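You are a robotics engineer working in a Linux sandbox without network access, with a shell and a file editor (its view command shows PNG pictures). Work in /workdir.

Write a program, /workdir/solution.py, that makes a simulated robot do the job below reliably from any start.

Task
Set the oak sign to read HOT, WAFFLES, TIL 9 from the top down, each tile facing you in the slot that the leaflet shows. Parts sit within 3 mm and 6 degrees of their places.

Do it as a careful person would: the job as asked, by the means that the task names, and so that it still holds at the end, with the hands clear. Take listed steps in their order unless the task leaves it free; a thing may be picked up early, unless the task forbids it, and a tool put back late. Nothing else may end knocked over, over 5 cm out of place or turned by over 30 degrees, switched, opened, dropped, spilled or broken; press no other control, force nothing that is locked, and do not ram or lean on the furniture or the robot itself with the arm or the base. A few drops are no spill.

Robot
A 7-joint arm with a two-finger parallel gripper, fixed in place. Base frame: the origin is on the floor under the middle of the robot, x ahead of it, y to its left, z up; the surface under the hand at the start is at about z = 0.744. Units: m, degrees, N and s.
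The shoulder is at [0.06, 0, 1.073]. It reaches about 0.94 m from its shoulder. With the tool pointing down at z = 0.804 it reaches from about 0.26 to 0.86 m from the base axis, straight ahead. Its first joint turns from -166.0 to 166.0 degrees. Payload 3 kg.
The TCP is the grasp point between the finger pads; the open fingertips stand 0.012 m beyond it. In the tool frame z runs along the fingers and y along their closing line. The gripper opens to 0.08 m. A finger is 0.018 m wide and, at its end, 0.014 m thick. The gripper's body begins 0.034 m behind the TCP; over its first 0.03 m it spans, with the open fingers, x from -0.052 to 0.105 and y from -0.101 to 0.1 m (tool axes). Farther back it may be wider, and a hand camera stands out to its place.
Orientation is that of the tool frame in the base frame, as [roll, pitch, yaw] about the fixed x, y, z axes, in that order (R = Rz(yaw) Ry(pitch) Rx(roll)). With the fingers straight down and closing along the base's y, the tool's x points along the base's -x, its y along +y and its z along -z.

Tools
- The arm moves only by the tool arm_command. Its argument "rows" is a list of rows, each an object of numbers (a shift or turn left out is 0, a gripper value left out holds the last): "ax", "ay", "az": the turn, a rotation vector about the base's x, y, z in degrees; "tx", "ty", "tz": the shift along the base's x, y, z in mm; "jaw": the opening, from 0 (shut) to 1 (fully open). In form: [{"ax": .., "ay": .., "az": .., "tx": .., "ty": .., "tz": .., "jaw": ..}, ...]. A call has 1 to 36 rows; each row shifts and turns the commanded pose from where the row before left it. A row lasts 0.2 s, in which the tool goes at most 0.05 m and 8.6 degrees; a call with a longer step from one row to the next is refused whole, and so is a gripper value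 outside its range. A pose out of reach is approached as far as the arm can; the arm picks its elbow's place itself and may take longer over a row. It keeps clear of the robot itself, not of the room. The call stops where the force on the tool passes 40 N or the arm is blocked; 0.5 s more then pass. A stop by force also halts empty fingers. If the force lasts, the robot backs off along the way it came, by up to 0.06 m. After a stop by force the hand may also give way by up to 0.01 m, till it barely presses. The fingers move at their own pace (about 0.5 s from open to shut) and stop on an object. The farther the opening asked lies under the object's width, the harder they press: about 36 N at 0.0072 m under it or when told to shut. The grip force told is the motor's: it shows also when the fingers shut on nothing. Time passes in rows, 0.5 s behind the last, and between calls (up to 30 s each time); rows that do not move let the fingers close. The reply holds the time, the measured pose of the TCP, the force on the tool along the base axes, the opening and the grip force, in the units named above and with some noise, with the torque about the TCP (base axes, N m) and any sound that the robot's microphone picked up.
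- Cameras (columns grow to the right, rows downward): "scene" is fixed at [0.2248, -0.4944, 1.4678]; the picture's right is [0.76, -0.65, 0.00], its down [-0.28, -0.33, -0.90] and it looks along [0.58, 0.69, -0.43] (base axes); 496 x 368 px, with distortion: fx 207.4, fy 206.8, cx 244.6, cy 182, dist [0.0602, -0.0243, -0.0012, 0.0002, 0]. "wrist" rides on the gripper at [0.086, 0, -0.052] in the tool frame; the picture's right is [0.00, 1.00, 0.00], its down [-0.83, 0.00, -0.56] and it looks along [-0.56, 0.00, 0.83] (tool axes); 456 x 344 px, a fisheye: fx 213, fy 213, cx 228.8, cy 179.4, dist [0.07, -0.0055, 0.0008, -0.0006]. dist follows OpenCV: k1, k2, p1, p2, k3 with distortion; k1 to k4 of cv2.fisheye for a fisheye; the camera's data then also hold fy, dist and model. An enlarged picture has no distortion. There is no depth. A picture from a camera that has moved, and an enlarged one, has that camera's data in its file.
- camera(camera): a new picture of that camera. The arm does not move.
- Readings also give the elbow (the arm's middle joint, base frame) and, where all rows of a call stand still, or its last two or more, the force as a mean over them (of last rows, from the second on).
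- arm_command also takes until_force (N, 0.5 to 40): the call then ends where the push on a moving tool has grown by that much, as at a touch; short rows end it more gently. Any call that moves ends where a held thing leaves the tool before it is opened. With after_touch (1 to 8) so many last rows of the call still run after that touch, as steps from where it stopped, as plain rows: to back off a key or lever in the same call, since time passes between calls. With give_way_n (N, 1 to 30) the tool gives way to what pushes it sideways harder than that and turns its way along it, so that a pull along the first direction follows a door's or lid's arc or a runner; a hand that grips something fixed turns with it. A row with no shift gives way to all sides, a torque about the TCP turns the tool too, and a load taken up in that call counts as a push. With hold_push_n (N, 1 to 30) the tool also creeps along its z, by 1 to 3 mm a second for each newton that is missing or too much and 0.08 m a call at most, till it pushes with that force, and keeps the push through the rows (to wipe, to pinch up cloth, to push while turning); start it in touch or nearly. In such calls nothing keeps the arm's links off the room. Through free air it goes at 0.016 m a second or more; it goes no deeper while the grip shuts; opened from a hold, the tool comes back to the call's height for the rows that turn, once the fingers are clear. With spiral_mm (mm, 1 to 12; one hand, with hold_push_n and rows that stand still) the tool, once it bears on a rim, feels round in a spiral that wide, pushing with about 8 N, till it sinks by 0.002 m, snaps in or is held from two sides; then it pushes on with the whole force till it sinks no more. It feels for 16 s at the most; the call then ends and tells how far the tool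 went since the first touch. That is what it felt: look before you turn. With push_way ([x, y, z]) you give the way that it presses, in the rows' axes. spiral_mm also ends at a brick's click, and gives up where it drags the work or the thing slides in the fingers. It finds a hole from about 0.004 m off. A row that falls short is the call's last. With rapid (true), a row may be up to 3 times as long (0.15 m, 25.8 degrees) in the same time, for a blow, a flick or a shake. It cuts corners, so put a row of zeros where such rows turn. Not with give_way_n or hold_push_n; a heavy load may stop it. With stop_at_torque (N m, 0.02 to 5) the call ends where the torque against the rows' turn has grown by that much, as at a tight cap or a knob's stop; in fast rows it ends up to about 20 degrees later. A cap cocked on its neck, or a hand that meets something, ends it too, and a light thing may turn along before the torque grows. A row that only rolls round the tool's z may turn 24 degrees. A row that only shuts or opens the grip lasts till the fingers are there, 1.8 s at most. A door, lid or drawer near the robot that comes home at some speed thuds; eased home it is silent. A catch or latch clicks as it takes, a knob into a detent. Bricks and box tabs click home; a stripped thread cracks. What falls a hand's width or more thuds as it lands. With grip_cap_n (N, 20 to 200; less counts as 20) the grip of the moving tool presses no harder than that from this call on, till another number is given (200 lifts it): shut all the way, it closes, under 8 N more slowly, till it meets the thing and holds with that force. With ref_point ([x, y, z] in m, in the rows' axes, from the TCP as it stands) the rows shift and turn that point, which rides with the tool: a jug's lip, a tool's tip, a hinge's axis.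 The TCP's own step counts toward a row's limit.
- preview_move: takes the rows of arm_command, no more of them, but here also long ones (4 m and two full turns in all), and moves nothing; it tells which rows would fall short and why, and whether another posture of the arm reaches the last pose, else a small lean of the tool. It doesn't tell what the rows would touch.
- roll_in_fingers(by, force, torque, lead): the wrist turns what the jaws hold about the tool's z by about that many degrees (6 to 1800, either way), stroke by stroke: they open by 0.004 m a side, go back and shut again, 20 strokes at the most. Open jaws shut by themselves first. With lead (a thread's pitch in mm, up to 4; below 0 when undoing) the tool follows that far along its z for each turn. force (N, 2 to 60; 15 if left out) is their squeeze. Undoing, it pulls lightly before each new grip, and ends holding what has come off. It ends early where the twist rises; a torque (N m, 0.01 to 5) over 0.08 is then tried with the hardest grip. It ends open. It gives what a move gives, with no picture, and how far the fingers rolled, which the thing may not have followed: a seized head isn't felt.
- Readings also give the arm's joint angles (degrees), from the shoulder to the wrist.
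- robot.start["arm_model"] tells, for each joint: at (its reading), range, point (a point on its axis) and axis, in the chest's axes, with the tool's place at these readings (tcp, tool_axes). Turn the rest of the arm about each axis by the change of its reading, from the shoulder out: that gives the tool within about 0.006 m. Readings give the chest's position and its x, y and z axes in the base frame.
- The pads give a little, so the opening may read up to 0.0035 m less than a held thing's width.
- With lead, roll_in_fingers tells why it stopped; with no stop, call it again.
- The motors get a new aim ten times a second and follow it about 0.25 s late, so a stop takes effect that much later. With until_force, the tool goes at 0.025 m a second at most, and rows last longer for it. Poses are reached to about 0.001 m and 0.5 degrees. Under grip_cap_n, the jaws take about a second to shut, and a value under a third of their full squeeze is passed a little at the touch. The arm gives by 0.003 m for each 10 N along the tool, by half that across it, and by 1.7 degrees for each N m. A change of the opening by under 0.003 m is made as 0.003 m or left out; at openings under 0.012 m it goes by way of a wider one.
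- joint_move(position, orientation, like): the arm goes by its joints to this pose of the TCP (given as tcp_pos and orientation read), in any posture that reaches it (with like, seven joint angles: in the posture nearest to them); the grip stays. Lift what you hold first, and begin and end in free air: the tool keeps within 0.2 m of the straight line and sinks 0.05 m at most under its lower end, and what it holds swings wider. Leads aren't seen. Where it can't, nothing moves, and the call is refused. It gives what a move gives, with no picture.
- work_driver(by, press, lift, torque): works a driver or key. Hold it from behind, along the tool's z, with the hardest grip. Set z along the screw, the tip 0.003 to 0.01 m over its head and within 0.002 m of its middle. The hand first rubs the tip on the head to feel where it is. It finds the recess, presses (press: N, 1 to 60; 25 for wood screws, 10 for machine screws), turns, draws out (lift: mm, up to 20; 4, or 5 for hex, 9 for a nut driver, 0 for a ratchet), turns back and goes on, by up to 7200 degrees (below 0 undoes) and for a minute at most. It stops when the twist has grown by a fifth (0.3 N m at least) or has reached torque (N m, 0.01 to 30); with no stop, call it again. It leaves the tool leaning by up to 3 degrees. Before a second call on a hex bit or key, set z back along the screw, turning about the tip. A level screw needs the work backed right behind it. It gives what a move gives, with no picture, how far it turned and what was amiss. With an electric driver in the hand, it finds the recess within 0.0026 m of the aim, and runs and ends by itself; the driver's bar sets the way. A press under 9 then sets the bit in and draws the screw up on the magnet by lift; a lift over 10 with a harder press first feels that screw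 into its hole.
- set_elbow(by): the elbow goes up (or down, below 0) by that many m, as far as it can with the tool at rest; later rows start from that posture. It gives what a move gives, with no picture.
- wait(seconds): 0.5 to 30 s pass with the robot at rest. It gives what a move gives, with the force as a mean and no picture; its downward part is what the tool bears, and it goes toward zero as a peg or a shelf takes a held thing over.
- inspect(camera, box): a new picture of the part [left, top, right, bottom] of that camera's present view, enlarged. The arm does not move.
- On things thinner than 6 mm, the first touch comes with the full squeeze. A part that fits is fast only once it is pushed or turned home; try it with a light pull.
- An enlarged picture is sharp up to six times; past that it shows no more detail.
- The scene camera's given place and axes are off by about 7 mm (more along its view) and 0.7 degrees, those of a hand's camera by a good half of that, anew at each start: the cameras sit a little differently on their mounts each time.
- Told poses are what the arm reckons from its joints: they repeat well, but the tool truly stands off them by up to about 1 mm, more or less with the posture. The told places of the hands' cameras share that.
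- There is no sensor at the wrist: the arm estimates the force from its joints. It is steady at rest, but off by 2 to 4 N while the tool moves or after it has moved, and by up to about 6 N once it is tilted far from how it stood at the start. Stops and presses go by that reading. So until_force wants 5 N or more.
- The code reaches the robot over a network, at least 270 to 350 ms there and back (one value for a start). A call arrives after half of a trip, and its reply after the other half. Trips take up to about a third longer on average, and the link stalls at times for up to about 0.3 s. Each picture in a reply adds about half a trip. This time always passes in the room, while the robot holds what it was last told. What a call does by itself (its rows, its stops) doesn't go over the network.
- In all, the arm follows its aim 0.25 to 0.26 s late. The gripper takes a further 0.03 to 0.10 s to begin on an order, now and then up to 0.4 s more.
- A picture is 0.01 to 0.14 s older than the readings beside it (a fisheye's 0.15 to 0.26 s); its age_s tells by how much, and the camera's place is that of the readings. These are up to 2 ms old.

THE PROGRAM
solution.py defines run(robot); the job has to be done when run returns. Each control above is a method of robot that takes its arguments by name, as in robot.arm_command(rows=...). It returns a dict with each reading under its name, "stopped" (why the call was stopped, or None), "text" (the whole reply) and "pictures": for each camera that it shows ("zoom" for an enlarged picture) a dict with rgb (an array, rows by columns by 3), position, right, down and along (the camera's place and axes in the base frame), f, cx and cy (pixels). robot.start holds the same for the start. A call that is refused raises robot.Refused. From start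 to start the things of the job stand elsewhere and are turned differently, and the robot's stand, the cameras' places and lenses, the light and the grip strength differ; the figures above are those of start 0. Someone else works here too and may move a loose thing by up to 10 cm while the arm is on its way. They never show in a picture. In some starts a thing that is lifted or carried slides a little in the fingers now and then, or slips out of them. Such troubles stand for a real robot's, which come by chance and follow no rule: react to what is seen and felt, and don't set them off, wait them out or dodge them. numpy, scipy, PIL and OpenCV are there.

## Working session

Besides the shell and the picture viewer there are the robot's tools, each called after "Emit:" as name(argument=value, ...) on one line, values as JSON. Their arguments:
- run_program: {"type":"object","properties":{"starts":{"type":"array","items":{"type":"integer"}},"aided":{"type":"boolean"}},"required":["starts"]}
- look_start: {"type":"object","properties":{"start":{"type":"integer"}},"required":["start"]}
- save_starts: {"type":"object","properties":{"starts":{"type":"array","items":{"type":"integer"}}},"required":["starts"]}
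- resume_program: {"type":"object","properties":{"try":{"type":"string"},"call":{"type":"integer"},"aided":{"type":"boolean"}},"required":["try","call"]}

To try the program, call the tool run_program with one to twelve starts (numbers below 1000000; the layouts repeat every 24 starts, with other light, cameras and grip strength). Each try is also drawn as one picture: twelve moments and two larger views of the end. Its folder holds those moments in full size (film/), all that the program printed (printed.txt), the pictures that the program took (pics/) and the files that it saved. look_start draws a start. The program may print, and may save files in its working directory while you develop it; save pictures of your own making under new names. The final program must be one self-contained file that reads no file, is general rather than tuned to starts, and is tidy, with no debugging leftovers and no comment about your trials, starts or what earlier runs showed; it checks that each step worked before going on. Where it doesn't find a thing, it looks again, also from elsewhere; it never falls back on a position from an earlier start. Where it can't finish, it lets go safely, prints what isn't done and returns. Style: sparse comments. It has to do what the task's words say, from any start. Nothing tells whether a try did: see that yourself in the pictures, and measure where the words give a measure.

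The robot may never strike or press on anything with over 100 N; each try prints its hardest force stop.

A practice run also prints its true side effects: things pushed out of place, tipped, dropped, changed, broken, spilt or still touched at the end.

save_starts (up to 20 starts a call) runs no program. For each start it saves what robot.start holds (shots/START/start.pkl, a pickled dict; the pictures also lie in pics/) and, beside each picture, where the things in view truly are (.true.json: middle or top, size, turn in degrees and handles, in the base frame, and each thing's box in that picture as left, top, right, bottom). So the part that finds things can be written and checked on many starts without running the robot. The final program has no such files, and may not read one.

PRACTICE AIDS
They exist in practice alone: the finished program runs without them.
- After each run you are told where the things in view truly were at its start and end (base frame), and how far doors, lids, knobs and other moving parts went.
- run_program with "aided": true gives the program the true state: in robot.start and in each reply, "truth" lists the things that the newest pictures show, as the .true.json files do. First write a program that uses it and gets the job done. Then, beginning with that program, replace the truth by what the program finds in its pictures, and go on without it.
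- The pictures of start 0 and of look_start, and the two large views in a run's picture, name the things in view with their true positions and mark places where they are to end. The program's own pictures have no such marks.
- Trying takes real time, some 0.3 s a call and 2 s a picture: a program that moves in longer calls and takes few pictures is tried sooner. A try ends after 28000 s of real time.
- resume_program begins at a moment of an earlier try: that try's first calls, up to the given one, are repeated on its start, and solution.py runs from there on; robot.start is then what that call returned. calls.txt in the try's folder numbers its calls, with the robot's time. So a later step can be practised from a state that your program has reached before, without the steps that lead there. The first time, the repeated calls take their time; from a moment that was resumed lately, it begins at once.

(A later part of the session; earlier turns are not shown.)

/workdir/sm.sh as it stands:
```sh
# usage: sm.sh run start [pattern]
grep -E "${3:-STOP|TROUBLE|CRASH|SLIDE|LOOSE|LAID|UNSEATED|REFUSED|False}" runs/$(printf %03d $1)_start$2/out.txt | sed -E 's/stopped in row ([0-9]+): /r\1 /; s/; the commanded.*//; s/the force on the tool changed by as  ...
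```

View /workdir/pics/a.png

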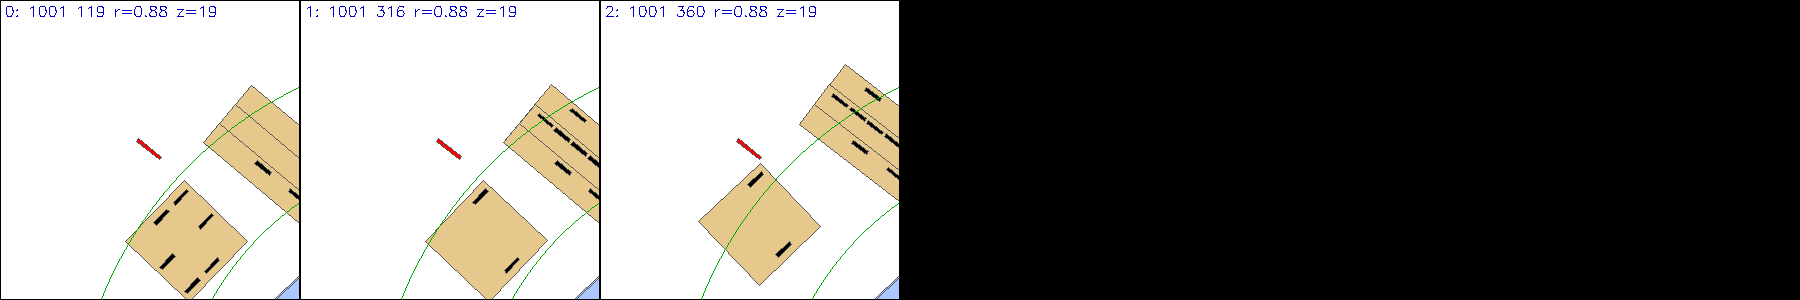

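```bash
cd /workdir && cat lg.py dev.py; sed -n 1,400p runs/023_start1001/out.txt | grep -n "^\[9[0-9]\]" | cut -c1-220
```

```text
from clean import *
import clean,pickle,glob,time
from PIL import Image
np.set_printoptions(precision=2,suppress=True,linewidth=200)
def load(run,s):
    L=pickle.load(open(f'/workdir/runs/{run:03d}_start{s}/log.pkl','rb')); return {e[0]:e for e in L}
def view(e):
    n,name,who,r,st=e
    c,p=list(r['pictures'].items())[0]; p=dict(p,rgb=cv2.imdecode(p['rgb'],-1)); v=View(p)
    if c=='wrist' or (c=='zoom' and p['position'][2]<1.27):
        v.tool=v.camera@inv(st['told']); v.camera=v.tool@st['mount']; v.opening=st['opening']
        if st['held'] is not None: v.held=TILE.at(st['held']).grown(.001)
    return v
def holders(e):
    out=[]
    for name,pose,tiles in e[4]['holders']:
        h=new_stand() if name=='stand' else new_rack(); h.pose=h.home=pose; h.tiles={k:Tile(*t) for k,t in tiles.items()}; out.append(h)
    return out
def draw(v,pts=None,k=2,gain=1,col=None):
    im=cv2.resize(np.uint8(255*(np.asarray(v.picture['rgb'])/255)**(1/gain)),None,fx=k,fy=k,interpolation=cv2.INTER_CUBIC)
    if pts is not None:
        for i,p in enumerate(v.project(pts)): cv2.circle(im,tuple(np.rint((p+.5)*k-.5).astype(int).tolist()),1,(0,255,0) if col is None or col[i] else (255,0,0),-1)
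    return im
def mont(ims,n,out):
    h=max(i.shape[0] for i in ims); w=max(i.shape[1] for i in ims); M=np.zeros((h*((len(ims)+n-1)//n),w*n,3),np.uint8)
    for k,i in enumerate(ims): M[k//n*h:k//n*h+i.shape[0],k%n*w:k%n*w+i.shape[1]]=i
    Image.fromarray(M).save('/workdir/pics/'+out)
def overlay(e,hi,k=1.6):
    v=view(e); h=holders(e)[hi]; pose,f=fit_holder(h,h.pose,[v],height_doubt=.0002); E=holder_edges(h,pose,v,Boxes())
    px,nm,ok=find_edges(v,inv(v.camera)@pose,E,2); ok&=abs(dot(px-v.project(apply(pose,E[:,:3])),nm))<1.2
    return draw(v,apply(pose,E[:,:3]),k,1.3,ok)
def scene(e):
    sc=Scene(type('A',(),{'pose':shift(.4,.28,1)})); H=holders(e); sc.stand=H[0]; sc.racks=H[1:]; sc.leaflet=e[4]['leaflet']; sc.table=e[4]['table']; return sc


# ======== dev harness
import pickle, time, traceback, sys
np.set_printoptions(precision=1, suppress=True, linewidth=220)
_out = None; _log = []; _n = [0]
def P(*a): print(f'[{_n[0]}]', *a, file=_out, flush=True)
def _p(T): return 'None' if T is None else f'({T[0,3]*1000:.1f},{T[1,3]*1000:.1f},{T[2,3]*1000:.1f},{bearing(T[:3,0]):.1f})'
class _Robot:
    def __init__(s, r): s.r = r; s.start = r.start; s.Refused = r.Refused
    def __getattr__(s, name):
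        def f(**kw):
            _n[0] += 1
            fr = sys._getframe(1); who = []
            while fr and len(who) < 4:
                if fr.f_code.co_name not in ('g', 'follow'): who.append(fr.f_code.co_name)
                fr = fr.f_back
            try: r = getattr(s.r, name)(**kw)
            except Exception as e: P('REFUSED', name, e); raise
            a = _J[0].arm if _J else None
            if 'tcp_pos' in r and name not in ('camera', 'inspect'):
                T = shift(*r['tcp_pos']) @ turn('xyz', r['orientation']); m, w = difference(a.aim, T)
                P('   mv' if name == 'arm_command' else '   ' + name, '<'.join(who[:3]), len(kw.get('rows', [])), f"t={r['time_s']}", 'err', m * 1000, w, 'F', r['ft_force'], 'w', r['width'], 'J', np.round(r['joint angles']).astype(int), 'STOP ' + r['stopped'] if r['stopped'] else '')
                extra = [l for l in r['text'].split('\n') if 'sound' in l.lower() or 'short' in l.lower() or 'hear' in l.lower() or 'leant' in l]
                if extra: P('NOTE', extra)
            sc = _J[0].scene
            state = dict(mount=a.mount, told=a.told_mount, held=a.held, opening=a.opening, leaflet=sc.leaflet, table=sc.table, holders=[(h.name, h.pose, {k: (t.letter, t.facing) for k, t in h.tiles.items()}) for h in sc.holders])
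            r2 = dict(r); r2['pictures'] = {c: dict(p, rgb=cv2.imencode('.png', np.asarray(p['rgb']))[1]) for c, p in (r.get('pictures') or {}).items()}
            _log.append((_n[0], name, who, r2, state))
            return r
        return f
_J = []
def _wrap(owner, name, show):
    f = getattr(owner, name) if owner else globals()[name]
    def g(*a, **k):
        t = time.process_time()
        try: r = f(*a, **k)
        except Trouble as e: P('TROUBLE in', name, e); raise
        P(name, show(r, *a), f'{time.process_time()-t:.1f}s'); return r
    setattr(owner, name, g) if owner else globals().__setitem__(name, g)
_fh = fit_holder
def fit_holder(h, g, v, *a, **k):
    p, f = _fh(h, g, v, *a, **k)
    if sys._getframe(1).f_code.co_name in ('check',): P('  fit', h.name, f'{f.share:.2f} n={f.count} d={apart(p,g)*1000:.1f}', _p(p))
    return p, f
_tl = lambda h: ' '.join(f'{k}{t.letter}{"+-"[t.facing<0]}{max(t.likeness.values(),default=0):.2f}' for k, t in h.tiles.items())
_wrap(Scene, 'best_fit', lambda r, s, h, *a: f'{h.name} {_p(r[0])} {r[1]:.2f}')
_wrap(None, 'fit_leaflet', lambda r, *a: f'{_p(r[0])} {r[1]:.2f}')
_wrap(None, 'fit_mount', lambda r, *a: f'{r[0][:3,3]*1000} {_p(r[1])} {r[2].share:.2f}')
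_wrap(Scene, 'read_tiles', lambda r, s, h, *a: _tl(h))
_wrap(Scene, 'find_again', lambda r, s, h, *a: f'AGAIN {h.name} {_p(h.pose)} home {_p(h.home)}')
_gs = lambda g: f'side {np.sign(g[0,0]):.0f} tilt {np.degrees(np.arcsin(g[0,2])):.0f} tip {apply(g,[0,0,FINGERTIP])[[0,2]]*1000-[0,59]}'
_wrap(Job, 'pick', lambda r, s, h, k, g, t: f'{WANTED[t]} {h.name} {k} {_gs(g)}')
_wrap(Job, 'insert', lambda r, s, h, k, f: f'{h.name} {k} {f} -> {r} {"UNSEATED" if r and s.tile else ""}')
_wrap(Job, 'slide', lambda r, s, h, g, o, goal: f'SLIDE {h.name} grip {g[:3,3]*1000} goal {_p(goal)} got {_p(h.pose)}')
_wrap(Job, 'put_down', lambda r, s, *a: f'LAID {_tp(s.arm.left_at)} polar {polar(s.arm.aim)}')
_d = lambda g, r: f'{(inv(g)@r[0])[:3,3]*1000} {difference(np.eye(4), inv(g)@r[0])[1]} {r[1].share:.2f} n={r[1].count}'
_wrap(None, 'fit_slip', lambda r, g, *a: 'None' if r is None else f'{(inv(g)@r)[:3,3]*1000} {difference(np.eye(4), inv(g)@r)[1]}')
_ft = fit_tile
def fit_tile(g, *a, **k):
    r = _ft(g, *a, **k); w = sys._getframe(1).f_code.co_name
    if w.startswith(('check', 'stands')): P('  ' + w, _d(g, r))
    return r
_tp = lambda T: f'{(T@shift(z=.0295))[:3,3]*1000} normal {T[:3,1]*10} up {T[:3,2]*10}'
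_wrap(None, 'dark_spots', lambda r, *a: f'LOOSE {np.array(r)*1000}'.replace('\n', ''))
_wrap(None, 'find_tile', lambda r, *a: f'LOOSE {_tp(r[0])} {r[1]:.2f}')
_wrap(Planner, 'loose_grasp', lambda r, s, p, *a: 'LOOSE None' if r is None else f'LOOSE at {(inv(p)@r[0])[:3,3]*1000} closing {(inv(p)@r[0])[:3,1]*10} polar {polar(r[0])} open {r[1]*1000:.0f}')
_wrap(Planner, 'drag', lambda r, *a: 'LOOSE DRAG None' if r is None else f'LOOSE DRAG {polar(r[0])} {_p(r[0])} {_p(r[1])}')
_wrap(Job, 'make_room', lambda r, *a: f'LOOSE ROOM {r}')
exec(EXTRA)
_ji = Job.__init__
def _init(s, r): _ji(s, r); _J[:] = [s]
Job.__init__ = _init
_run = run
def run(robot):
    global _out
    _out = open('out.txt', 'w'); t = time.time(); _log.clear(); _n[0] = 0
    try: _run(_Robot(robot))
    except Exception: P('CRASH', traceback.format_exc()); print('CRASH', traceback.format_exc()[-600:])
    P('END real', round(time.time() - t), 'cpu', round(time.process_time()))
    pickle.dump(_log, open('log.pkl', 'wb'))
103:[90]    mv move<rise<let_go 4 t=224.4 err [-0.1 -0.  -0.3] [ 0.2 -0.2 -0. ] F [1.4, 2.2, 0.6] w 0.015 J [ 38  20  -3 113   1  47 -16] 
104:[91]    mv move<travel<go 9 t=227.2 err [-0.3 -0.3  0. ] [-0.   0.2 -0.2] F [-0.8, 1.1, -1.4] w 0.022 J [ 32  29  -2 100   1  51 -46] 
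105:[92]   fit stand 0.95 n=418 d=0.7 (620.5,360.2,731.4,50.2)
106:[92] insert stand 2 1 -> True  0.3s
107:[93]    mv move<travel<go 21 t=233.5 err [-0.2 -0.1 -0.7] [ 0.1 -0.1  0.2] F [0.5, 0.4, 1.4] w 0.022 J [ 65  31 -16 110  12  41  86] 
108:[94]   fit rack 0.83 n=153 d=0.9 (472.8,571.1,731.4,136.2)
109:[95]    mv move<take<pick 1 t=235.2 err [0.6 0.4 0.1] [ 0.1 -0.1  0.3] F [0.5, 1.5, -0.7] w 0.022 J [ 64  36 -14 109  14  37  84] 
110:[96]    mv move<take<pick 7 t=237.5 err [-0.1  0.7 -0.7] [ 0.1 -0.1  0.3] F [-0.6, -0.8, -0.6] w 0.022 J [ 63  39 -13 108  15  34  84] 
111:[97]    mv grip<take<pick 1 t=238.8 err [-0.1  0.4 -0.4] [ 0.1 -0.1 -0.2] F [-0.6, -0.8, -0.5] w 0.007 J [ 63  39 -13 108  15  34  84] 
112:[98]    mv move<rise<pick 4 t=240.5 err [ 0.1 -0.4 -0.4] [-0.   0.  -0.2] F [0.4, 0.2, -1.0] w 0.007 J [ 64  36 -14 109  14  37  85] 
113:[98] pick O rack 0 side 1 tilt 0 tip [  0. -20.] 0.1s
114:[99]    mv move<travel<go 36 t=245.3 err [-73.1  62.4  43.1] [   0.    -0.2 -162.7] F [0.0, 1.1, 0.3] w 0.0 J [ 48  22  -4 104   2  54 -24] STOP stopped in row 20: the held thing left the tool; the commanded pose is 
115:[99] NOTE ['heard: thud']
116:[99] TROUBLE in insert a tile slipped out of the fingers
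```

```bash
cd /workdir && for s in 1000 1002; do sh sm.sh 23 $s "SLIDE stand|AGAIN stand" 220; echo; done; grep -n "SLIDE stand" runs/023_start*/out.txt | cut -c1-200
```

```text
[36] find_again AGAIN stand (537.4,610.7,735.3,25.5) home (586.1,588.1,735.8,45.7) 0.8s
[36] slide SLIDE stand grip [-125. 50. 100.] goal (538.1,588.1,735.8,18.7) got (537.4,610.7,735.3,25.5) 0.9s
[46] find_again AGAIN stand (548.0,574.8,735.4,20.2) home (586.1,588.1,735.8,45.7) 0.8s
[46] slide SLIDE stand grip [-3.1 50. 99.6] goal (549.4,574.7,735.3,18.7) got (548.0,574.8,735.4,20.2) 0.9s
[402] find_again AGAIN stand (591.0,563.2,735.2,37.5) home (586.1,588.1,735.8,45.7) 1.1s
[402] slide SLIDE stand grip [-125. 50. 100.] goal (586.1,588.1,735.8,45.7) got (591.0,563.2,735.2,37.5) 1.3s

[34] find_again AGAIN stand (664.2,484.1,736.2,6.4) home (706.1,460.6,736.8,21.1) 0.8s
[34] slide SLIDE stand grip [-125. 50. 100.] goal (658.1,472.6,736.8,3.1) got (664.2,484.1,736.2,6.4) 0.9s
[44] find_again AGAIN stand (664.9,446.2,736.3,-2.1) home (706.1,460.6,736.8,21.1) 0.8s
[44] slide SLIDE stand grip [-3.1 50. 99.6] goal (664.2,448.1,736.2,-5.9) got (664.9,446.2,736.3,-2.1) 0.9s
[314] find_again AGAIN stand (700.3,426.8,736.5,9.2) home (706.1,460.6,736.8,21.1) 0.9s
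[314] slide SLIDE stand grip [-125. 50. 100.] goal (718.1,460.6,736.8,21.1) got (700.3,426.8,736.5,9.2) 1.1s

runs/023_start1000/out.txt:40:[36] slide SLIDE stand grip [-125.   50.  100.] goal (538.1,588.1,735.8,18.7) got (537.4,610.7,735.3,25.5) 0.9s
runs/023_start1000/out.txt:53:[46] slide SLIDE stand grip [-3.1 50.  99.6] goal (549.4,574.7,735.3,18.7) got (548.0,574.8,735.4,20.2) 0.9s
runs/023_start1000/out.txt:447:[402] slide SLIDE stand grip [-125.   50.  100.] goal (586.1,588.1,735.8,45.7) got (591.0,563.2,735.2,37.5) 1.3s
runs/023_start1001/out.txt:42:[38] slide SLIDE stand grip [-66.  50. 100.] goal (613.3,351.5,731.4,51.6) got (620.7,359.4,731.2,50.1) 0.9s
runs/023_start1001/out.txt:403:[353] slide SLIDE stand grip [-125.   50.  100.] goal (673.3,375.5,731.4,51.6) got (664.1,366.8,730.9,52.5) 1.3s
runs/023_start1002/out.txt:38:[34] slide SLIDE stand grip [-125.   50.  100.] goal (658.1,472.6,736.8,3.1) got (664.2,484.1,736.2,6.4) 0.9s
runs/023_start1002/out.txt:51:[44] slide SLIDE stand grip [-3.1 50.  99.6] goal (664.2,448.1,736.2,-5.9) got (664.9,446.2,736.3,-2.1) 0.9s
runs/023_start1002/out.txt:364:[314] slide SLIDE stand grip [-125.   50.  100.] goal (718.1,460.6,736.8,21.1) got (700.3,426.8,736.5,9.2) 1.1s
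runs/023_start1005/out.txt:42:[38] slide SLIDE stand grip [-125.   50.  100.] goal (722.2,50.8,749.4,21.3) got (731.1,51.8,749.4,20.1) 0.9s
runs/023_start1005/out.txt:360:[313] slide SLIDE stand grip [-125.   50.  100.] goal (770.2,50.8,749.4,21.3) got (767.3,48.9,749.3,21.5) 1.3s
runs/023_start1006/out.txt:43:[39] slide SLIDE stand grip [-125.   50.  100.] goal (729.2,-99.8,737.6,-15.5) got (746.4,-106.1,737.3,-16.3) 0.9s
runs/023_start1006/out.txt:388:[351] slide SLIDE stand grip [-125.   50.  100.] goal (801.2,-135.8,737.6,-15.5) got (799.4,-135.4,737.7,-16.0) 1.2s
runs/023_start1007/out.txt:37:[33] slide SLIDE stand grip [-125.   50.  100.] goal (732.2,-12.2,734.4,4.9) got (750.9,-11.4,734.3,4.4) 0.9s
runs/023_start1007/out.txt:315:[280] slide SLIDE stand grip [-125.   50.  100.] goal (816.2,-24.2,734.4,4.9) got (801.6,-26.0,733.8,4.7) 4.3s
runs/023_start1010/out.txt:80:[70] slide SLIDE stand grip [ 3.1 50.  99.6] goal (611.4,-210.4,731.2,-99.8) got (605.7,-211.8,731.1,-99.8) 0.9s
runs/023_start1011/out.txt:41:[37] slide SLIDE stand grip [-66.  50. 100.] goal (545.5,470.8,738.2,105.0) got (543.8,472.5,738.3,104.1) 0.8s
runs/023_start1011/out.txt:322:[281] slide SLIDE stand grip [-125.   50.  100.] goal (569.5,518.8,738.2,105.0) got (570.0,516.1,738.2,105.4) 1.1s
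```

Emit:
run_program(starts=[1012,1013,1014,1015,1016,1017,1018,1019,1020,1021,1022,1023], aided=true)

```text
start 1012: the program ran to its end; ended at 548 s after 284 calls; force stops 0; side effects: none; picture: runs/024_start1012/film.png
truly, at the start (base frame, m): oak sign stand middle [0.339, 0.665, 0.791], turned -127.0 degrees; letter a tile middle [0.169, 0.868, 0.774], turned -57.0 degrees; letter e tile middle [0.199, 0.821, 0.774], turned -57.0 degrees; letter f tile middle [0.229, 0.773, 0.774], turned -57.0 degrees; letter f tile middle [0.11, 0.83, 0.774], turned -57.0 degrees; letter h tile middle [0.14, 0.783, 0.774], turned -57.0 degrees; letter i tile middle [0.17, 0.736, 0.774], turned -57.0 degrees; letter l tile middle [0.051, 0.792, 0.774], turned -57.0 degrees; letter l tile middle [0.081, 0.745, 0.774], turned -57.0 degrees; letter o tile middle [0.606, 0.575, 0.774], turned -79.0 degrees; letter s tile middle [0.628, 0.465, 0.774], turned -79.0 degrees; letter t tile middle [0.538, 0.561, 0.774], turned -79.0 degrees; letter t tile middle [0.549, 0.506, 0.774], turned -79.0 degrees; letter w tile middle [0.56, 0.451, 0.774], turned -79.0 degrees; number nine tile middle [0.48, 0.493, 0.774], turned -79.0 degrees; number six tile middle [0.469, 0.548, 0.774], turned -79.0 degrees
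truly, at the end (base frame, m): oak sign stand middle [0.34, 0.666, 0.791], turned -127.0 degrees; letter a tile middle [0.384, 0.743, 0.818], turned -127.0 degrees; letter e tile middle [0.277, 0.604, 0.818], turned -127.0 degrees; letter f tile middle [0.33, 0.674, 0.818], turned -127.0 degrees; letter f tile middle [0.357, 0.709, 0.818], turned -128.0 degrees; letter h tile middle [0.397, 0.678, 0.86], turned -127.0 degrees; letter i tile middle [0.317, 0.739, 0.776], turned -127.0 degrees; letter l tile middle [0.303, 0.639, 0.818], turned -128.0 degrees; letter l tile middle [0.291, 0.704, 0.776], turned -127.0 degrees; letter o tile middle [0.37, 0.643, 0.86], turned -127.0 degrees; letter s tile middle [0.25, 0.569, 0.818], turned -127.0 degrees; letter t tile middle [0.343, 0.608, 0.86], turned -127.0 degrees; letter t tile middle [0.344, 0.775, 0.776], turned -127.0 degrees; letter w tile middle [0.41, 0.779, 0.818], turned -127.0 degrees; number nine tile middle [0.237, 0.634, 0.776], turned -128.0 degrees; number six tile middle [0.469, 0.548, 0.774], turned -79.0 degrees

start 1013: the program ran to its end; ended at 506 s after 257 calls; force stops 0; side effects: none; picture: runs/024_start1013/film.png
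truly, at the start (base frame, m): oak sign stand middle [0.409, 0.336, 0.792], turned 73.0 degrees; letter a tile middle [0.276, 0.827, 0.775], turned -32.0 degrees; letter e tile middle [0.324, 0.797, 0.775], turned -32.0 degrees; letter f tile middle [0.371, 0.768, 0.775], turned -32.0 degrees; letter f tile middle [0.239, 0.768, 0.775], turned -32.0 degrees; letter h tile middle [0.287, 0.738, 0.775], turned -32.0 degrees; letter i tile middle [0.334, 0.708, 0.775], turned -32.0 degrees; letter l tile middle [0.202, 0.709, 0.775], turned -32.0 degrees; letter l tile middle [0.249, 0.679, 0.775], turned -32.0 degrees; letter o tile middle [0.636, 0.293, 0.775], turned -21.0 degrees; letter s tile middle [0.741, 0.253, 0.775], turned -21.0 degrees; letter t tile middle [0.611, 0.227, 0.775], turned -21.0 degrees; letter t tile middle [0.663, 0.207, 0.775], turned -21.0 degrees; letter w tile middle [0.716, 0.187, 0.775], turned -21.0 degrees; number nine tile middle [0.638, 0.142, 0.775], turned -21.0 degrees; number six tile middle [0.586, 0.162, 0.775], turned -21.0 degrees
truly, at the end (base frame, m): oak sign stand middle [0.409, 0.336, 0.792], turned 73.0 degrees; letter a tile middle [0.394, 0.249, 0.819], turned 73.0 degrees; letter e tile middle [0.446, 0.417, 0.819], turned 73.0 degrees; letter f tile middle [0.408, 0.291, 0.819], turned 73.0 degrees; letter f tile middle [0.42, 0.333, 0.819], turned 73.0 degrees; letter h tile middle [0.36, 0.306, 0.861], turned 73.0 degrees; letter i tile middle [0.455, 0.276, 0.777], turned 73.0 degrees; letter l tile middle [0.433, 0.375, 0.819], turned 73.0 degrees; letter l tile middle [0.468, 0.318, 0.777], turned 73.0 degrees; letter o tile middle [0.373, 0.347, 0.861], turned 73.0 degrees; letter s tile middle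 [0.459, 0.459, 0.819], turned 73.0 degrees; letter t tile middle [0.442, 0.234, 0.777], turned 73.0 degrees; letter t tile middle [0.386, 0.39, 0.861], turned 73.0 degrees; letter w tile middle [0.381, 0.206, 0.819], turned 73.0 degrees; number nine tile middle [0.494, 0.402, 0.777], turned 73.0 degrees; letter p tile middle [0.688, 0.273, 0.775], turned -21.0 degrees

start 1014: the program ran to its end; ended at 686 s after 335 calls; force stops 2, the hardest at 40 N; side effects: none; picture: runs/024_start1014/film.png
truly, at the start (base frame, m): oak sign stand middle [0.58, 0.545, 0.795], turned -127.0 degrees; letter a tile middle [0.729, 0.218, 0.779], turned 123.0 degrees; letter e tile middle [0.698, 0.266, 0.779], turned 123.0 degrees; letter f tile middle [0.668, 0.313, 0.779], turned 123.0 degrees; letter f tile middle [0.788, 0.256, 0.779], turned 123.0 degrees; letter h tile middle [0.757, 0.303, 0.779], turned 123.0 degrees; letter i tile middle [0.727, 0.351, 0.779], turned 123.0 degrees; letter l tile middle [0.847, 0.294, 0.779], turned 123.0 degrees; letter l tile middle [0.817, 0.341, 0.779], turned 123.0 degrees; letter o tile middle [0.372, 0.658, 0.779], turned 157.0 degrees; letter s tile middle [0.269, 0.702, 0.779], turned 157.0 degrees; letter t tile middle [0.399, 0.723, 0.779], turned 157.0 degrees; letter t tile middle [0.348, 0.745, 0.779], turned 157.0 degrees; letter w tile middle [0.296, 0.766, 0.779], turned 157.0 degrees; number nine tile middle [0.375, 0.809, 0.779], turned 157.0 degrees; waffle sign leaflet middle [0.164, 0.579, 0.876], turned 136.0 degrees
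truly, at the end (base frame, m): oak sign stand middle [0.576, 0.537, 0.795], turned -128.0 degrees; letter a tile middle [0.621, 0.614, 0.823], turned -128.0 degrees; letter e tile middle [0.513, 0.475, 0.823], turned -128.0 degrees; letter f tile middle [0.567, 0.544, 0.823], turned -128.0 degrees; letter f tile middle [0.594, 0.579, 0.823], turned -128.0 degrees; letter h tile middle [0.633, 0.549, 0.865], turned -128.0 degrees; letter i tile middle [0.554, 0.611, 0.781], turned -128.0 degrees; letter l tile middle [0.54, 0.51, 0.823], turned -128.0 degrees; letter l tile middle [0.527, 0.576, 0.781], turned -128.0 degrees; letter o tile middle [0.606, 0.514, 0.865], turned -128.0 degrees; letter s tile middle [0.487, 0.44, 0.823], turned -128.0 degrees; letter t tile middle [0.579, 0.48, 0.865], turned -128.0 degrees; letter t tile middle [0.581, 0.645, 0.781], turned -128.0 degrees; letter w tile middle [0.648, 0.648, 0.823], turned -128.0 degrees; number nine tile middle [0.473, 0.506, 0.781], turned -128.0 degrees; number six tile middle [0.412, 0.732, 0.779], turned 136.0 degrees

start 1015: the program ran to its end; ended at 442 s after 233 calls; force stops 0; side effects: none; picture: runs/024_start1015/film.png
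truly, at the start (base frame, m): oak sign stand middle [0.526, 0.52, 0.792], turned 42.0 degrees; letter a tile middle [0.333, 0.74, 0.775], turned -37.0 degrees; letter e tile middle [0.378, 0.706, 0.775], turned -37.0 degrees; letter f tile middle [0.423, 0.673, 0.775], turned -37.0 degrees; letter f tile middle [0.291, 0.684, 0.775], turned -37.0 degrees; letter h tile middle [0.336, 0.65, 0.775], turned -37.0 degrees; letter i tile middle [0.38, 0.617, 0.775], turned -37.0 degrees; letter l tile middle [0.249, 0.628, 0.775], turned -37.0 degrees; letter l tile middle [0.294, 0.594, 0.775], turned -37.0 degrees; letter o tile middle [0.658, 0.298, 0.775], turned -25.0 degrees; letter s tile middle [0.759, 0.251, 0.775], turned -25.0 degrees; letter t tile middle [0.628, 0.235, 0.775], turned -25.0 degrees; letter t tile middle [0.679, 0.211, 0.775], turned -25.0 degrees; letter w tile middle [0.73, 0.187, 0.775], turned -25.0 degrees; number nine tile middle [0.649, 0.148, 0.775], turned -25.0 degrees; letter m tile middle [0.338, 0.561, 0.775], turned -37.0 degrees
truly, at the end (base frame, m): oak sign stand middle [0.526, 0.52, 0.792], turned 42.0 degrees; letter a tile middle [0.469, 0.453, 0.819], turned 42.0 degrees; letter e tile middle [0.6, 0.57, 0.819], turned 42.0 degrees; letter f tile middle [0.501, 0.482, 0.819], turned 42.0 degrees; letter f tile middle [0.535, 0.511, 0.819], turned 42.0 degrees; letter h tile middle [0.468, 0.519, 0.861], turned 41.0 degrees; letter i tile middle [0.535, 0.444, 0.777], turned 42.0 degrees; letter l tile middle [0.567, 0.54, 0.819], turned 42.0 degrees; letter l tile middle [0.568, 0.474, 0.777], turned 42.0 degrees; letter o tile middle [0.501, 0.548, 0.861], turned 41.0 degrees; letter s tile middle [0.632, 0.599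, 0.819], turned 42.0 degrees; letter t tile middle [0.502, 0.415, 0.777], turned 42.0 degrees; letter t tile middle [0.534, 0.578, 0.861], turned 42.0 degrees; letter w tile middle [0.436, 0.423, 0.819], turned 41.0 degrees; number nine tile middle [0.634, 0.532, 0.777], turned 42.0 degrees; letter p tile middle [0.709, 0.274, 0.775], turned -25.0 degrees

start 1016: the program ran to its end; ended at 564 s after 267 calls; force stops 0; side effects: none; picture: runs/024_start1016/film.png
truly, at the start (base frame, m): oak sign stand middle [0.718, -0.22, 0.794], turned 150.0 degrees; letter a tile middle [0.549, -0.518, 0.778], turned 55.0 degrees; letter e tile middle [0.581, -0.472, 0.778], turned 55.0 degrees; letter f tile middle [0.613, -0.426, 0.778], turned 55.0 degrees; letter f tile middle [0.607, -0.558, 0.778], turned 55.0 degrees; letter h tile middle [0.639, -0.512, 0.778], turned 55.0 degrees; letter i tile middle [0.671, -0.466, 0.778], turned 55.0 degrees; letter l tile middle [0.664, -0.598, 0.778], turned 55.0 degrees; letter l tile middle [0.696, -0.552, 0.778], turned 55.0 degrees; letter o tile middle [0.62, 0.054, 0.778], turned 70.0 degrees; letter s tile middle [0.658, 0.16, 0.778], turned 70.0 degrees; letter t tile middle [0.686, 0.03, 0.778], turned 70.0 degrees; letter t tile middle [0.705, 0.083, 0.778], turned 70.0 degrees; letter w tile middle [0.724, 0.136, 0.778], turned 70.0 degrees; number nine tile middle [0.77, 0.059, 0.778], turned 70.0 degrees; waffle sign leaflet middle [0.376, -0.022, 0.875], turned 86.0 degrees
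truly, at the end (base frame, m): oak sign stand middle [0.718, -0.22, 0.794], turned 150.0 degrees; letter a tile middle [0.8, -0.253, 0.822], turned 150.0 degrees; letter e tile middle [0.648, -0.165, 0.822], turned 150.0 degrees; letter f tile middle [0.724, -0.209, 0.822], turned 150.0 degrees; letter f tile middle [0.763, -0.232, 0.822], turned 150.0 degrees; letter h tile middle [0.738, -0.274, 0.864], turned 150.0 degrees; letter i tile middle [0.787, -0.188, 0.78], turned 150.0 degrees; letter l tile middle [0.687, -0.187, 0.822], turned 150.0 degrees; letter l tile middle [0.749, -0.166, 0.78], turned 150.0 degrees; letter o tile middle [0.699, -0.253, 0.864], turned 150.0 degrees; letter s tile middle [0.61, -0.143, 0.822], turned 150.0 degrees; letter t tile middle [0.825, -0.21, 0.78], turned 150.0 degrees; letter t tile middle [0.661, -0.231, 0.864], turned 150.0 degrees; letter w tile middle [0.838, -0.275, 0.822], turned 150.0 degrees; number nine tile middle [0.673, -0.122, 0.78], turned 150.0 degrees; number six tile middle [0.751, 0.007, 0.778], turned 70.0 degrees

start 1017: the program ran to its end; ended at 488 s after 234 calls; force stops 0; side effects: none; picture: runs/024_start1017/film.png
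truly, at the start (base frame, m): oak sign stand middle [0.229, 0.504, 0.789], turned -145.0 degrees; letter a tile middle [0.042, 0.778, 0.773], turned -18.0 degrees; letter e tile middle [0.095, 0.76, 0.773], turned -18.0 degrees; letter f tile middle [0.148, 0.743, 0.773], turned -18.0 degrees; letter f tile middle [0.02, 0.711, 0.773], turned -18.0 degrees; letter h tile middle [0.073, 0.694, 0.773], turned -18.0 degrees; letter i tile middle [0.127, 0.677, 0.773], turned -18.0 degrees; letter l tile middle [-0.002, 0.644, 0.773], turned -18.0 degrees; letter l tile middle [0.052, 0.627, 0.773], turned -18.0 degrees; letter o tile middle [0.544, 0.498, 0.773], turned -67.0 degrees; letter s tile middle [0.588, 0.395, 0.773], turned -67.0 degrees; letter t tile middle [0.48, 0.471, 0.773], turned -67.0 degrees; letter t tile middle [0.502, 0.419, 0.773], turned -67.0 degrees; letter w tile middle [0.524, 0.367, 0.773], turned -67.0 degrees; number nine tile middle [0.437, 0.392, 0.773], turned -67.0 degrees; number six tile middle [0.416, 0.443, 0.773], turned -67.0 degrees
truly, at the end (base frame, m): oak sign stand middle [0.229, 0.504, 0.789], turned -145.0 degrees; letter a tile middle [0.294, 0.565, 0.817], turned -145.0 degrees; letter e tile middle [0.15, 0.463, 0.817], turned -145.0 degrees; letter f tile middle [0.258, 0.539, 0.817], turned -145.0 degrees; letter f tile middle [0.222, 0.514, 0.817], turned -145.0 degrees; letter h tile middle [0.287, 0.498, 0.859], turned -145.0 degrees; letter i tile middle [0.229, 0.58, 0.775], turned -145.0 degrees; letter l tile middle [0.186, 0.489, 0.817], turned -145.0 degrees; letter l tile middle [0.193, 0.555, 0.775], turned -145.0 degrees; letter o tile middle [0.251, 0.473, 0.859], turned -146.0 degrees;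 letter s tile middle [0.114, 0.438, 0.817], turned -145.0 degrees; letter t tile middle [0.214, 0.447, 0.859], turned -145.0 degrees; letter t tile middle [0.265, 0.606, 0.775], turned -145.0 degrees; letter w tile middle [0.33, 0.589, 0.817], turned -145.0 degrees; number nine tile middle [0.121, 0.504, 0.775], turned -145.0 degrees; letter m tile middle [0.105, 0.61, 0.773], turned -18.0 degrees

start 1018: the program ran to its end; ended at 578 s after 266 calls; force stops 0; side effects: none; picture: runs/024_start1018/film.png
truly, at the start (base frame, m): oak sign stand middle [0.769, -0.146, 0.782], turned -16.0 degrees; letter a tile middle [0.549, -0.457, 0.765], turned 85.0 degrees; letter e tile middle [0.553, -0.402, 0.765], turned 85.0 degrees; letter f tile middle [0.558, -0.346, 0.765], turned 85.0 degrees; letter f tile middle [0.618, -0.463, 0.765], turned 85.0 degrees; letter h tile middle [0.623, -0.408, 0.765], turned 85.0 degrees; letter i tile middle [0.628, -0.352, 0.765], turned 85.0 degrees; letter l tile middle [0.688, -0.469, 0.765], turned 85.0 degrees; letter l tile middle [0.693, -0.413, 0.765], turned 85.0 degrees; letter o tile middle [0.679, 0.046, 0.765], turned 73.0 degrees; letter s tile middle [0.712, 0.153, 0.765], turned 73.0 degrees; letter t tile middle [0.746, 0.026, 0.765], turned 73.0 degrees; letter t tile middle [0.762, 0.079, 0.765], turned 73.0 degrees; letter w tile middle [0.779, 0.133, 0.765], turned 73.0 degrees; number nine tile middle [0.829, 0.059, 0.765], turned 73.0 degrees; waffle sign leaflet middle [0.42, -0.038, 0.863], turned 104.0 degrees
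truly, at the end (base frame, m): oak sign stand middle [0.769, -0.146, 0.782], turned -16.0 degrees; letter a tile middle [0.682, -0.133, 0.809], turned -17.0 degrees; letter e tile middle [0.85, -0.183, 0.809], turned -17.0 degrees; letter f tile middle [0.766, -0.158, 0.809], turned -16.0 degrees; letter f tile middle [0.724, -0.145, 0.809], turned -16.0 degrees; letter h tile middle [0.737, -0.097, 0.851], turned -17.0 degrees; letter i tile middle [0.71, -0.193, 0.767], turned -17.0 degrees; letter l tile middle [0.808, -0.17, 0.809], turned -17.0 degrees; letter l tile middle [0.751, -0.206, 0.767], turned -17.0 degrees; letter o tile middle [0.78, -0.109, 0.851], turned -16.0 degrees; letter s tile middle [0.893, -0.195, 0.809], turned -17.0 degrees; letter t tile middle [0.667, -0.181, 0.767], turned -16.0 degrees; letter t tile middle [0.822, -0.122, 0.851], turned -16.0 degrees; letter w tile middle [0.639, -0.12, 0.809], turned -16.0 degrees; number nine tile middle [0.836, -0.231, 0.767], turned -16.0 degrees; number six tile middle [0.813, 0.005, 0.765], turned 73.0 degrees

start 1019: the program ran to its end; ended at 640 s after 298 calls; force stops 0; side effects: none; picture: runs/024_start1019/film.png
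truly, at the start (base frame, m): oak sign stand middle [0.585, 0.46, 0.796], turned -21.0 degrees; letter a tile middle [0.752, 0.155, 0.779], turned 106.0 degrees; letter e tile middle [0.736, 0.208, 0.779], turned 106.0 degrees; letter f tile middle [0.721, 0.262, 0.779], turned 106.0 degrees; letter f tile middle [0.819, 0.174, 0.779], turned 106.0 degrees; letter h tile middle [0.803, 0.228, 0.779], turned 106.0 degrees; letter i tile middle [0.788, 0.282, 0.779], turned 106.0 degrees; letter l tile middle [0.886, 0.193, 0.779], turned 106.0 degrees; letter l tile middle [0.871, 0.247, 0.779], turned 106.0 degrees; letter o tile middle [0.348, 0.606, 0.779], turned 133.0 degrees; letter s tile middle [0.271, 0.687, 0.779], turned 133.0 degrees; letter t tile middle [0.399, 0.653, 0.779], turned 133.0 degrees; letter t tile middle [0.361, 0.694, 0.779], turned 133.0 degrees; letter w tile middle [0.322, 0.735, 0.779], turned 133.0 degrees; number nine tile middle [0.412, 0.742, 0.779], turned 133.0 degrees; waffle sign leaflet middle [0.242, 0.378, 0.877], turned 122.0 degrees
truly, at the end (base frame, m): oak sign stand middle [0.585, 0.46, 0.796], turned -21.0 degrees; letter a tile middle [0.498, 0.482, 0.823], turned -21.0 degrees; letter e tile middle [0.663, 0.417, 0.823], turned -21.0 degrees; letter f tile middle [0.581, 0.449, 0.823], turned -21.0 degrees; letter f tile middle [0.539, 0.465, 0.823], turned -21.0 degrees; letter h tile middle [0.557, 0.512, 0.865], turned -21.0 degrees; letter i tile middle [0.521, 0.419, 0.781], turned -21.0 degrees; letter l tile middle [0.621, 0.433, 0.823], turned -21.0 degrees; letter l tile middle [0.562, 0.403, 0.781], turned -21.0 degrees; letter o tile middle [0.598, 0.496, 0.865], turned -21.0 degrees; letter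 s tile middle [0.704, 0.401, 0.823], turned -22.0 degrees; letter t tile middle [0.48, 0.435, 0.781], turned -21.0 degrees; letter t tile middle [0.639, 0.48, 0.865], turned -21.0 degrees; letter w tile middle [0.457, 0.498, 0.823], turned -21.0 degrees; number nine tile middle [0.644, 0.371, 0.781], turned -21.0 degrees; waffle sign leaflet middle [0.242, 0.378, 0.877], turned 122.0 degrees

start 1020: the program ran to its end; ended at 736 s after 340 calls; force stops 1, the hardest at 40 N; side effects: none; picture: runs/024_start1020/film.png
truly, at the start (base frame, m): oak sign stand middle [0.604, 0.521, 0.802], turned 138.0 degrees; letter a tile middle [0.783, 0.144, 0.785], turned 161.0 degrees; letter e tile middle [0.73, 0.161, 0.785], turned 161.0 degrees; letter f tile middle [0.676, 0.179, 0.785], turned 161.0 degrees; letter f tile middle [0.805, 0.21, 0.785], turned 161.0 degrees; letter h tile middle [0.752, 0.228, 0.785], turned 161.0 degrees; letter i tile middle [0.699, 0.246, 0.785], turned 161.0 degrees; letter l tile middle [0.827, 0.276, 0.785], turned 161.0 degrees; letter l tile middle [0.774, 0.294, 0.785], turned 161.0 degrees; letter o tile middle [0.399, 0.648, 0.785], turned 164.0 degrees; letter s tile middle [0.291, 0.679, 0.785], turned 164.0 degrees; letter t tile middle [0.418, 0.715, 0.785], turned 164.0 degrees; letter t tile middle [0.364, 0.731, 0.785], turned 164.0 degrees; letter w tile middle [0.31, 0.746, 0.785], turned 164.0 degrees; number nine tile middle [0.384, 0.798, 0.785], turned 164.0 degrees; waffle sign leaflet middle [0.241, 0.486, 0.882], turned 152.0 degrees
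truly, at the end (base frame, m): oak sign stand middle [0.607, 0.519, 0.802], turned 139.0 degrees; letter a tile middle [0.681, 0.469, 0.829], turned 139.0 degrees; letter e tile middle [0.549, 0.585, 0.829], turned 138.0 degrees; letter f tile middle [0.615, 0.527, 0.829], turned 139.0 degrees; letter f tile middle [0.648, 0.498, 0.829], turned 139.0 degrees; letter h tile middle [0.615, 0.461, 0.871], turned 138.0 degrees; letter i tile middle [0.681, 0.535, 0.787], turned 139.0 degrees; letter l tile middle [0.582, 0.556, 0.829], turned 138.0 degrees; letter l tile middle [0.648, 0.565, 0.787], turned 139.0 degrees; letter o tile middle [0.582, 0.49, 0.871], turned 138.0 degrees; letter s tile middle [0.517, 0.615, 0.829], turned 138.0 degrees; letter t tile middle [0.55, 0.519, 0.871], turned 139.0 degrees; letter t tile middle [0.714, 0.506, 0.787], turned 139.0 degrees; letter w tile middle [0.714, 0.44, 0.829], turned 139.0 degrees; number nine tile middle [0.377, 0.798, 0.785], turned 167.0 degrees; letter m tile middle [0.721, 0.312, 0.785], turned 162.0 degrees
Trying again: a tile slipped out of the fingers.
The 9 or its slot is out of reach.
Not done: 9 in row 3, slot 6.

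start 1021: the program ran to its end; ended at 471 s after 236 calls; force stops 0; side effects: none; picture: runs/024_start1021/film.png
truly, at the start (base frame, m): oak sign stand middle [0.522, 0.325, 0.785], turned -105.0 degrees; letter a tile middle [0.261, 0.635, 0.769], turned -12.0 degrees; letter e tile middle [0.315, 0.623, 0.769], turned -12.0 degrees; letter f tile middle [0.37, 0.611, 0.769], turned -12.0 degrees; letter f tile middle [0.246, 0.566, 0.769], turned -12.0 degrees; letter h tile middle [0.3, 0.555, 0.769], turned -12.0 degrees; letter i tile middle [0.355, 0.543, 0.769], turned -12.0 degrees; letter l tile middle [0.231, 0.498, 0.769], turned -12.0 degrees; letter l tile middle [0.286, 0.486, 0.769], turned -12.0 degrees; letter o tile middle [0.727, 0.196, 0.769], turned -58.0 degrees; letter s tile middle [0.788, 0.101, 0.769], turned -58.0 degrees; letter t tile middle [0.668, 0.158, 0.769], turned -58.0 degrees; letter t tile middle [0.699, 0.111, 0.769], turned -58.0 degrees; letter w tile middle [0.729, 0.064, 0.769], turned -58.0 degrees; number nine tile middle [0.639, 0.073, 0.769], turned -58.0 degrees; letter m tile middle [0.34, 0.474, 0.769], turned -12.0 degrees
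truly, at the end (base frame, m): oak sign stand middle [0.522, 0.325, 0.785], turned -105.0 degrees; letter a tile middle [0.532, 0.413, 0.813], turned -105.0 degrees; letter e tile middle [0.487, 0.243, 0.813], turned -105.0 degrees; letter f tile middle [0.521, 0.37, 0.813], turned -105.0 degrees; letter f tile middle [0.51, 0.328, 0.813], turned -105.0 degrees; letter h tile middle [0.57, 0.357, 0.855], turned -105.0 degrees; letter i tile middle [0.473, 0.384, 0.771], turned -105.0 degrees; letter l tile middle [0.462, 0.341, 0.771], turned -105.0 degrees; letter l tile middle [0.499, 0.286, 0.813], turned -105.0 degrees; letter o tile middle [0.559, 0.316, 0.855], turned -105.0 degrees; letter s tile middle [0.476, 0.201, 0.813], turned -105.0 degrees; letter t tile middle [0.485, 0.426, 0.771], turned -105.0 degrees; letter t tile middle [0.547, 0.273, 0.855], turned -105.0 degrees; letter w tile middle [0.545, 0.456, 0.813], turned -105.0 degrees; number nine tile middle [0.439, 0.256, 0.771], turned -105.0 degrees; letter m tile middle [0.34, 0.474, 0.769], turned -12.0 degrees

start 1022: the program ran to its end; ended at 698 s after 334 calls; force stops 3, the hardest at 43 N; side effects: none; picture: runs/024_start1022/film.png
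truly, at the start (base frame, m): oak sign stand middle [0.811, -0.038, 0.793], turned 54.0 degrees; letter a tile middle [0.649, -0.416, 0.776], turned 81.0 degrees; letter e tile middle [0.657, -0.361, 0.776], turned 81.0 degrees; letter f tile middle [0.666, -0.306, 0.776], turned 81.0 degrees; letter f tile middle [0.718, -0.427, 0.776], turned 81.0 degrees; letter h tile middle [0.726, -0.372, 0.776], turned 81.0 degrees; letter i tile middle [0.735, -0.317, 0.776], turned 81.0 degrees; letter l tile middle [0.787, -0.438, 0.776], turned 81.0 degrees; letter l tile middle [0.796, -0.383, 0.776], turned 81.0 degrees; letter o tile middle [0.688, 0.226, 0.776], turned 124.0 degrees; letter s tile middle [0.626, 0.319, 0.776], turned 124.0 degrees; letter t tile middle [0.747, 0.264, 0.776], turned 124.0 degrees; letter t tile middle [0.716, 0.311, 0.776], turned 124.0 degrees; letter w tile middle [0.685, 0.358, 0.776], turned 124.0 degrees; number nine tile middle [0.774, 0.35, 0.776], turned 124.0 degrees; waffle sign leaflet middle [0.405, 0.197, 0.873], turned 85.0 degrees
truly, at the end (base frame, m): oak sign stand middle [0.809, -0.038, 0.793], turned 56.0 degrees; letter a tile middle [0.769, -0.117, 0.82], turned 56.0 degrees; letter e tile middle [0.868, 0.029, 0.82], turned 56.0 degrees; letter f tile middle [0.819, -0.044, 0.82], turned 56.0 degrees; letter f tile middle [0.794, -0.081, 0.82], turned 56.0 degrees; letter h tile middle [0.753, -0.053, 0.862], turned 56.0 degrees; letter i tile middle [0.836, -0.109, 0.778], turned 56.0 degrees; letter l tile middle [0.843, -0.008, 0.82], turned 56.0 degrees; letter l tile middle [0.861, -0.073, 0.778], turned 56.0 degrees; letter o tile middle [0.778, -0.017, 0.862], turned 56.0 degrees; letter s tile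 middle [0.893, 0.065, 0.82], turned 56.0 degrees; letter t tile middle [0.802, 0.02, 0.862], turned 56.0 degrees; letter t tile middle [0.811, -0.145, 0.778], turned 56.0 degrees; letter w tile middle [0.744, -0.153, 0.82], turned 56.0 degrees; number nine tile middle [0.91, 0.0, 0.778], turned 56.0 degrees; letter m tile middle [0.805, -0.331, 0.776], turned 78.0 degrees
Trying again: a tile slipped out of the fingers.

start 1023: the program ran to its end; ended at 565 s after 265 calls; force stops 0; side effects: none; picture: runs/024_start1023/film.png
truly, at the start (base frame, m): oak sign stand middle [0.765, -0.115, 0.783], turned 176.0 degrees; letter a tile middle [0.453, -0.36, 0.767], turned 48.0 degrees; letter e tile middle [0.49, -0.318, 0.767], turned 48.0 degrees; letter f tile middle [0.528, -0.277, 0.767], turned 48.0 degrees; letter f tile middle [0.505, -0.407, 0.767], turned 48.0 degrees; letter h tile middle [0.542, -0.365, 0.767], turned 48.0 degrees; letter i tile middle [0.58, -0.324, 0.767], turned 48.0 degrees; letter l tile middle [0.557, -0.454, 0.767], turned 48.0 degrees; letter l tile middle [0.594, -0.412, 0.767], turned 48.0 degrees; letter o tile middle [0.616, 0.206, 0.767], turned 68.0 degrees; letter s tile middle [0.657, 0.31, 0.767], turned 68.0 degrees; letter t tile middle [0.681, 0.18, 0.767], turned 68.0 degrees; letter t tile middle [0.702, 0.232, 0.767], turned 68.0 degrees; letter w tile middle [0.723, 0.284, 0.767], turned 68.0 degrees; number nine tile middle [0.767, 0.206, 0.767], turned 68.0 degrees; waffle sign leaflet middle [0.435, 0.143, 0.864], turned 94.0 degrees
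truly, at the end (base frame, m): oak sign stand middle [0.765, -0.115, 0.783], turned 176.0 degrees; letter a tile middle [0.854, -0.108, 0.811], turned 176.0 degrees; letter e tile middle [0.677, -0.098, 0.811], turned 177.0 degrees; letter f tile middle [0.765, -0.103, 0.811], turned 177.0 degrees; letter f tile middle [0.809, -0.105, 0.811], turned 176.0 degrees; letter h tile middle [0.807, -0.155, 0.853], turned 176.0 degrees; letter i tile middle [0.813, -0.056, 0.769], turned 176.0 degrees; letter l tile middle [0.768, -0.053, 0.769], turned 176.0 degrees; letter l tile middle [0.722, -0.1, 0.811], turned 176.0 degrees; letter o tile middle [0.763, -0.153, 0.853], turned 176.0 degrees; letter s tile middle [0.634, -0.095, 0.811], turned 177.0 degrees; letter t tile middle [0.857, -0.058, 0.769], turned 176.0 degrees; letter t tile middle [0.719, -0.15, 0.853], turned 176.0 degrees; letter w tile middle [0.897, -0.111, 0.811], turned 177.0 degrees; number nine tile middle [0.681, -0.047, 0.769], turned 176.0 degrees; number six tile middle [0.747, 0.154, 0.767], turned 68.0 degrees
```

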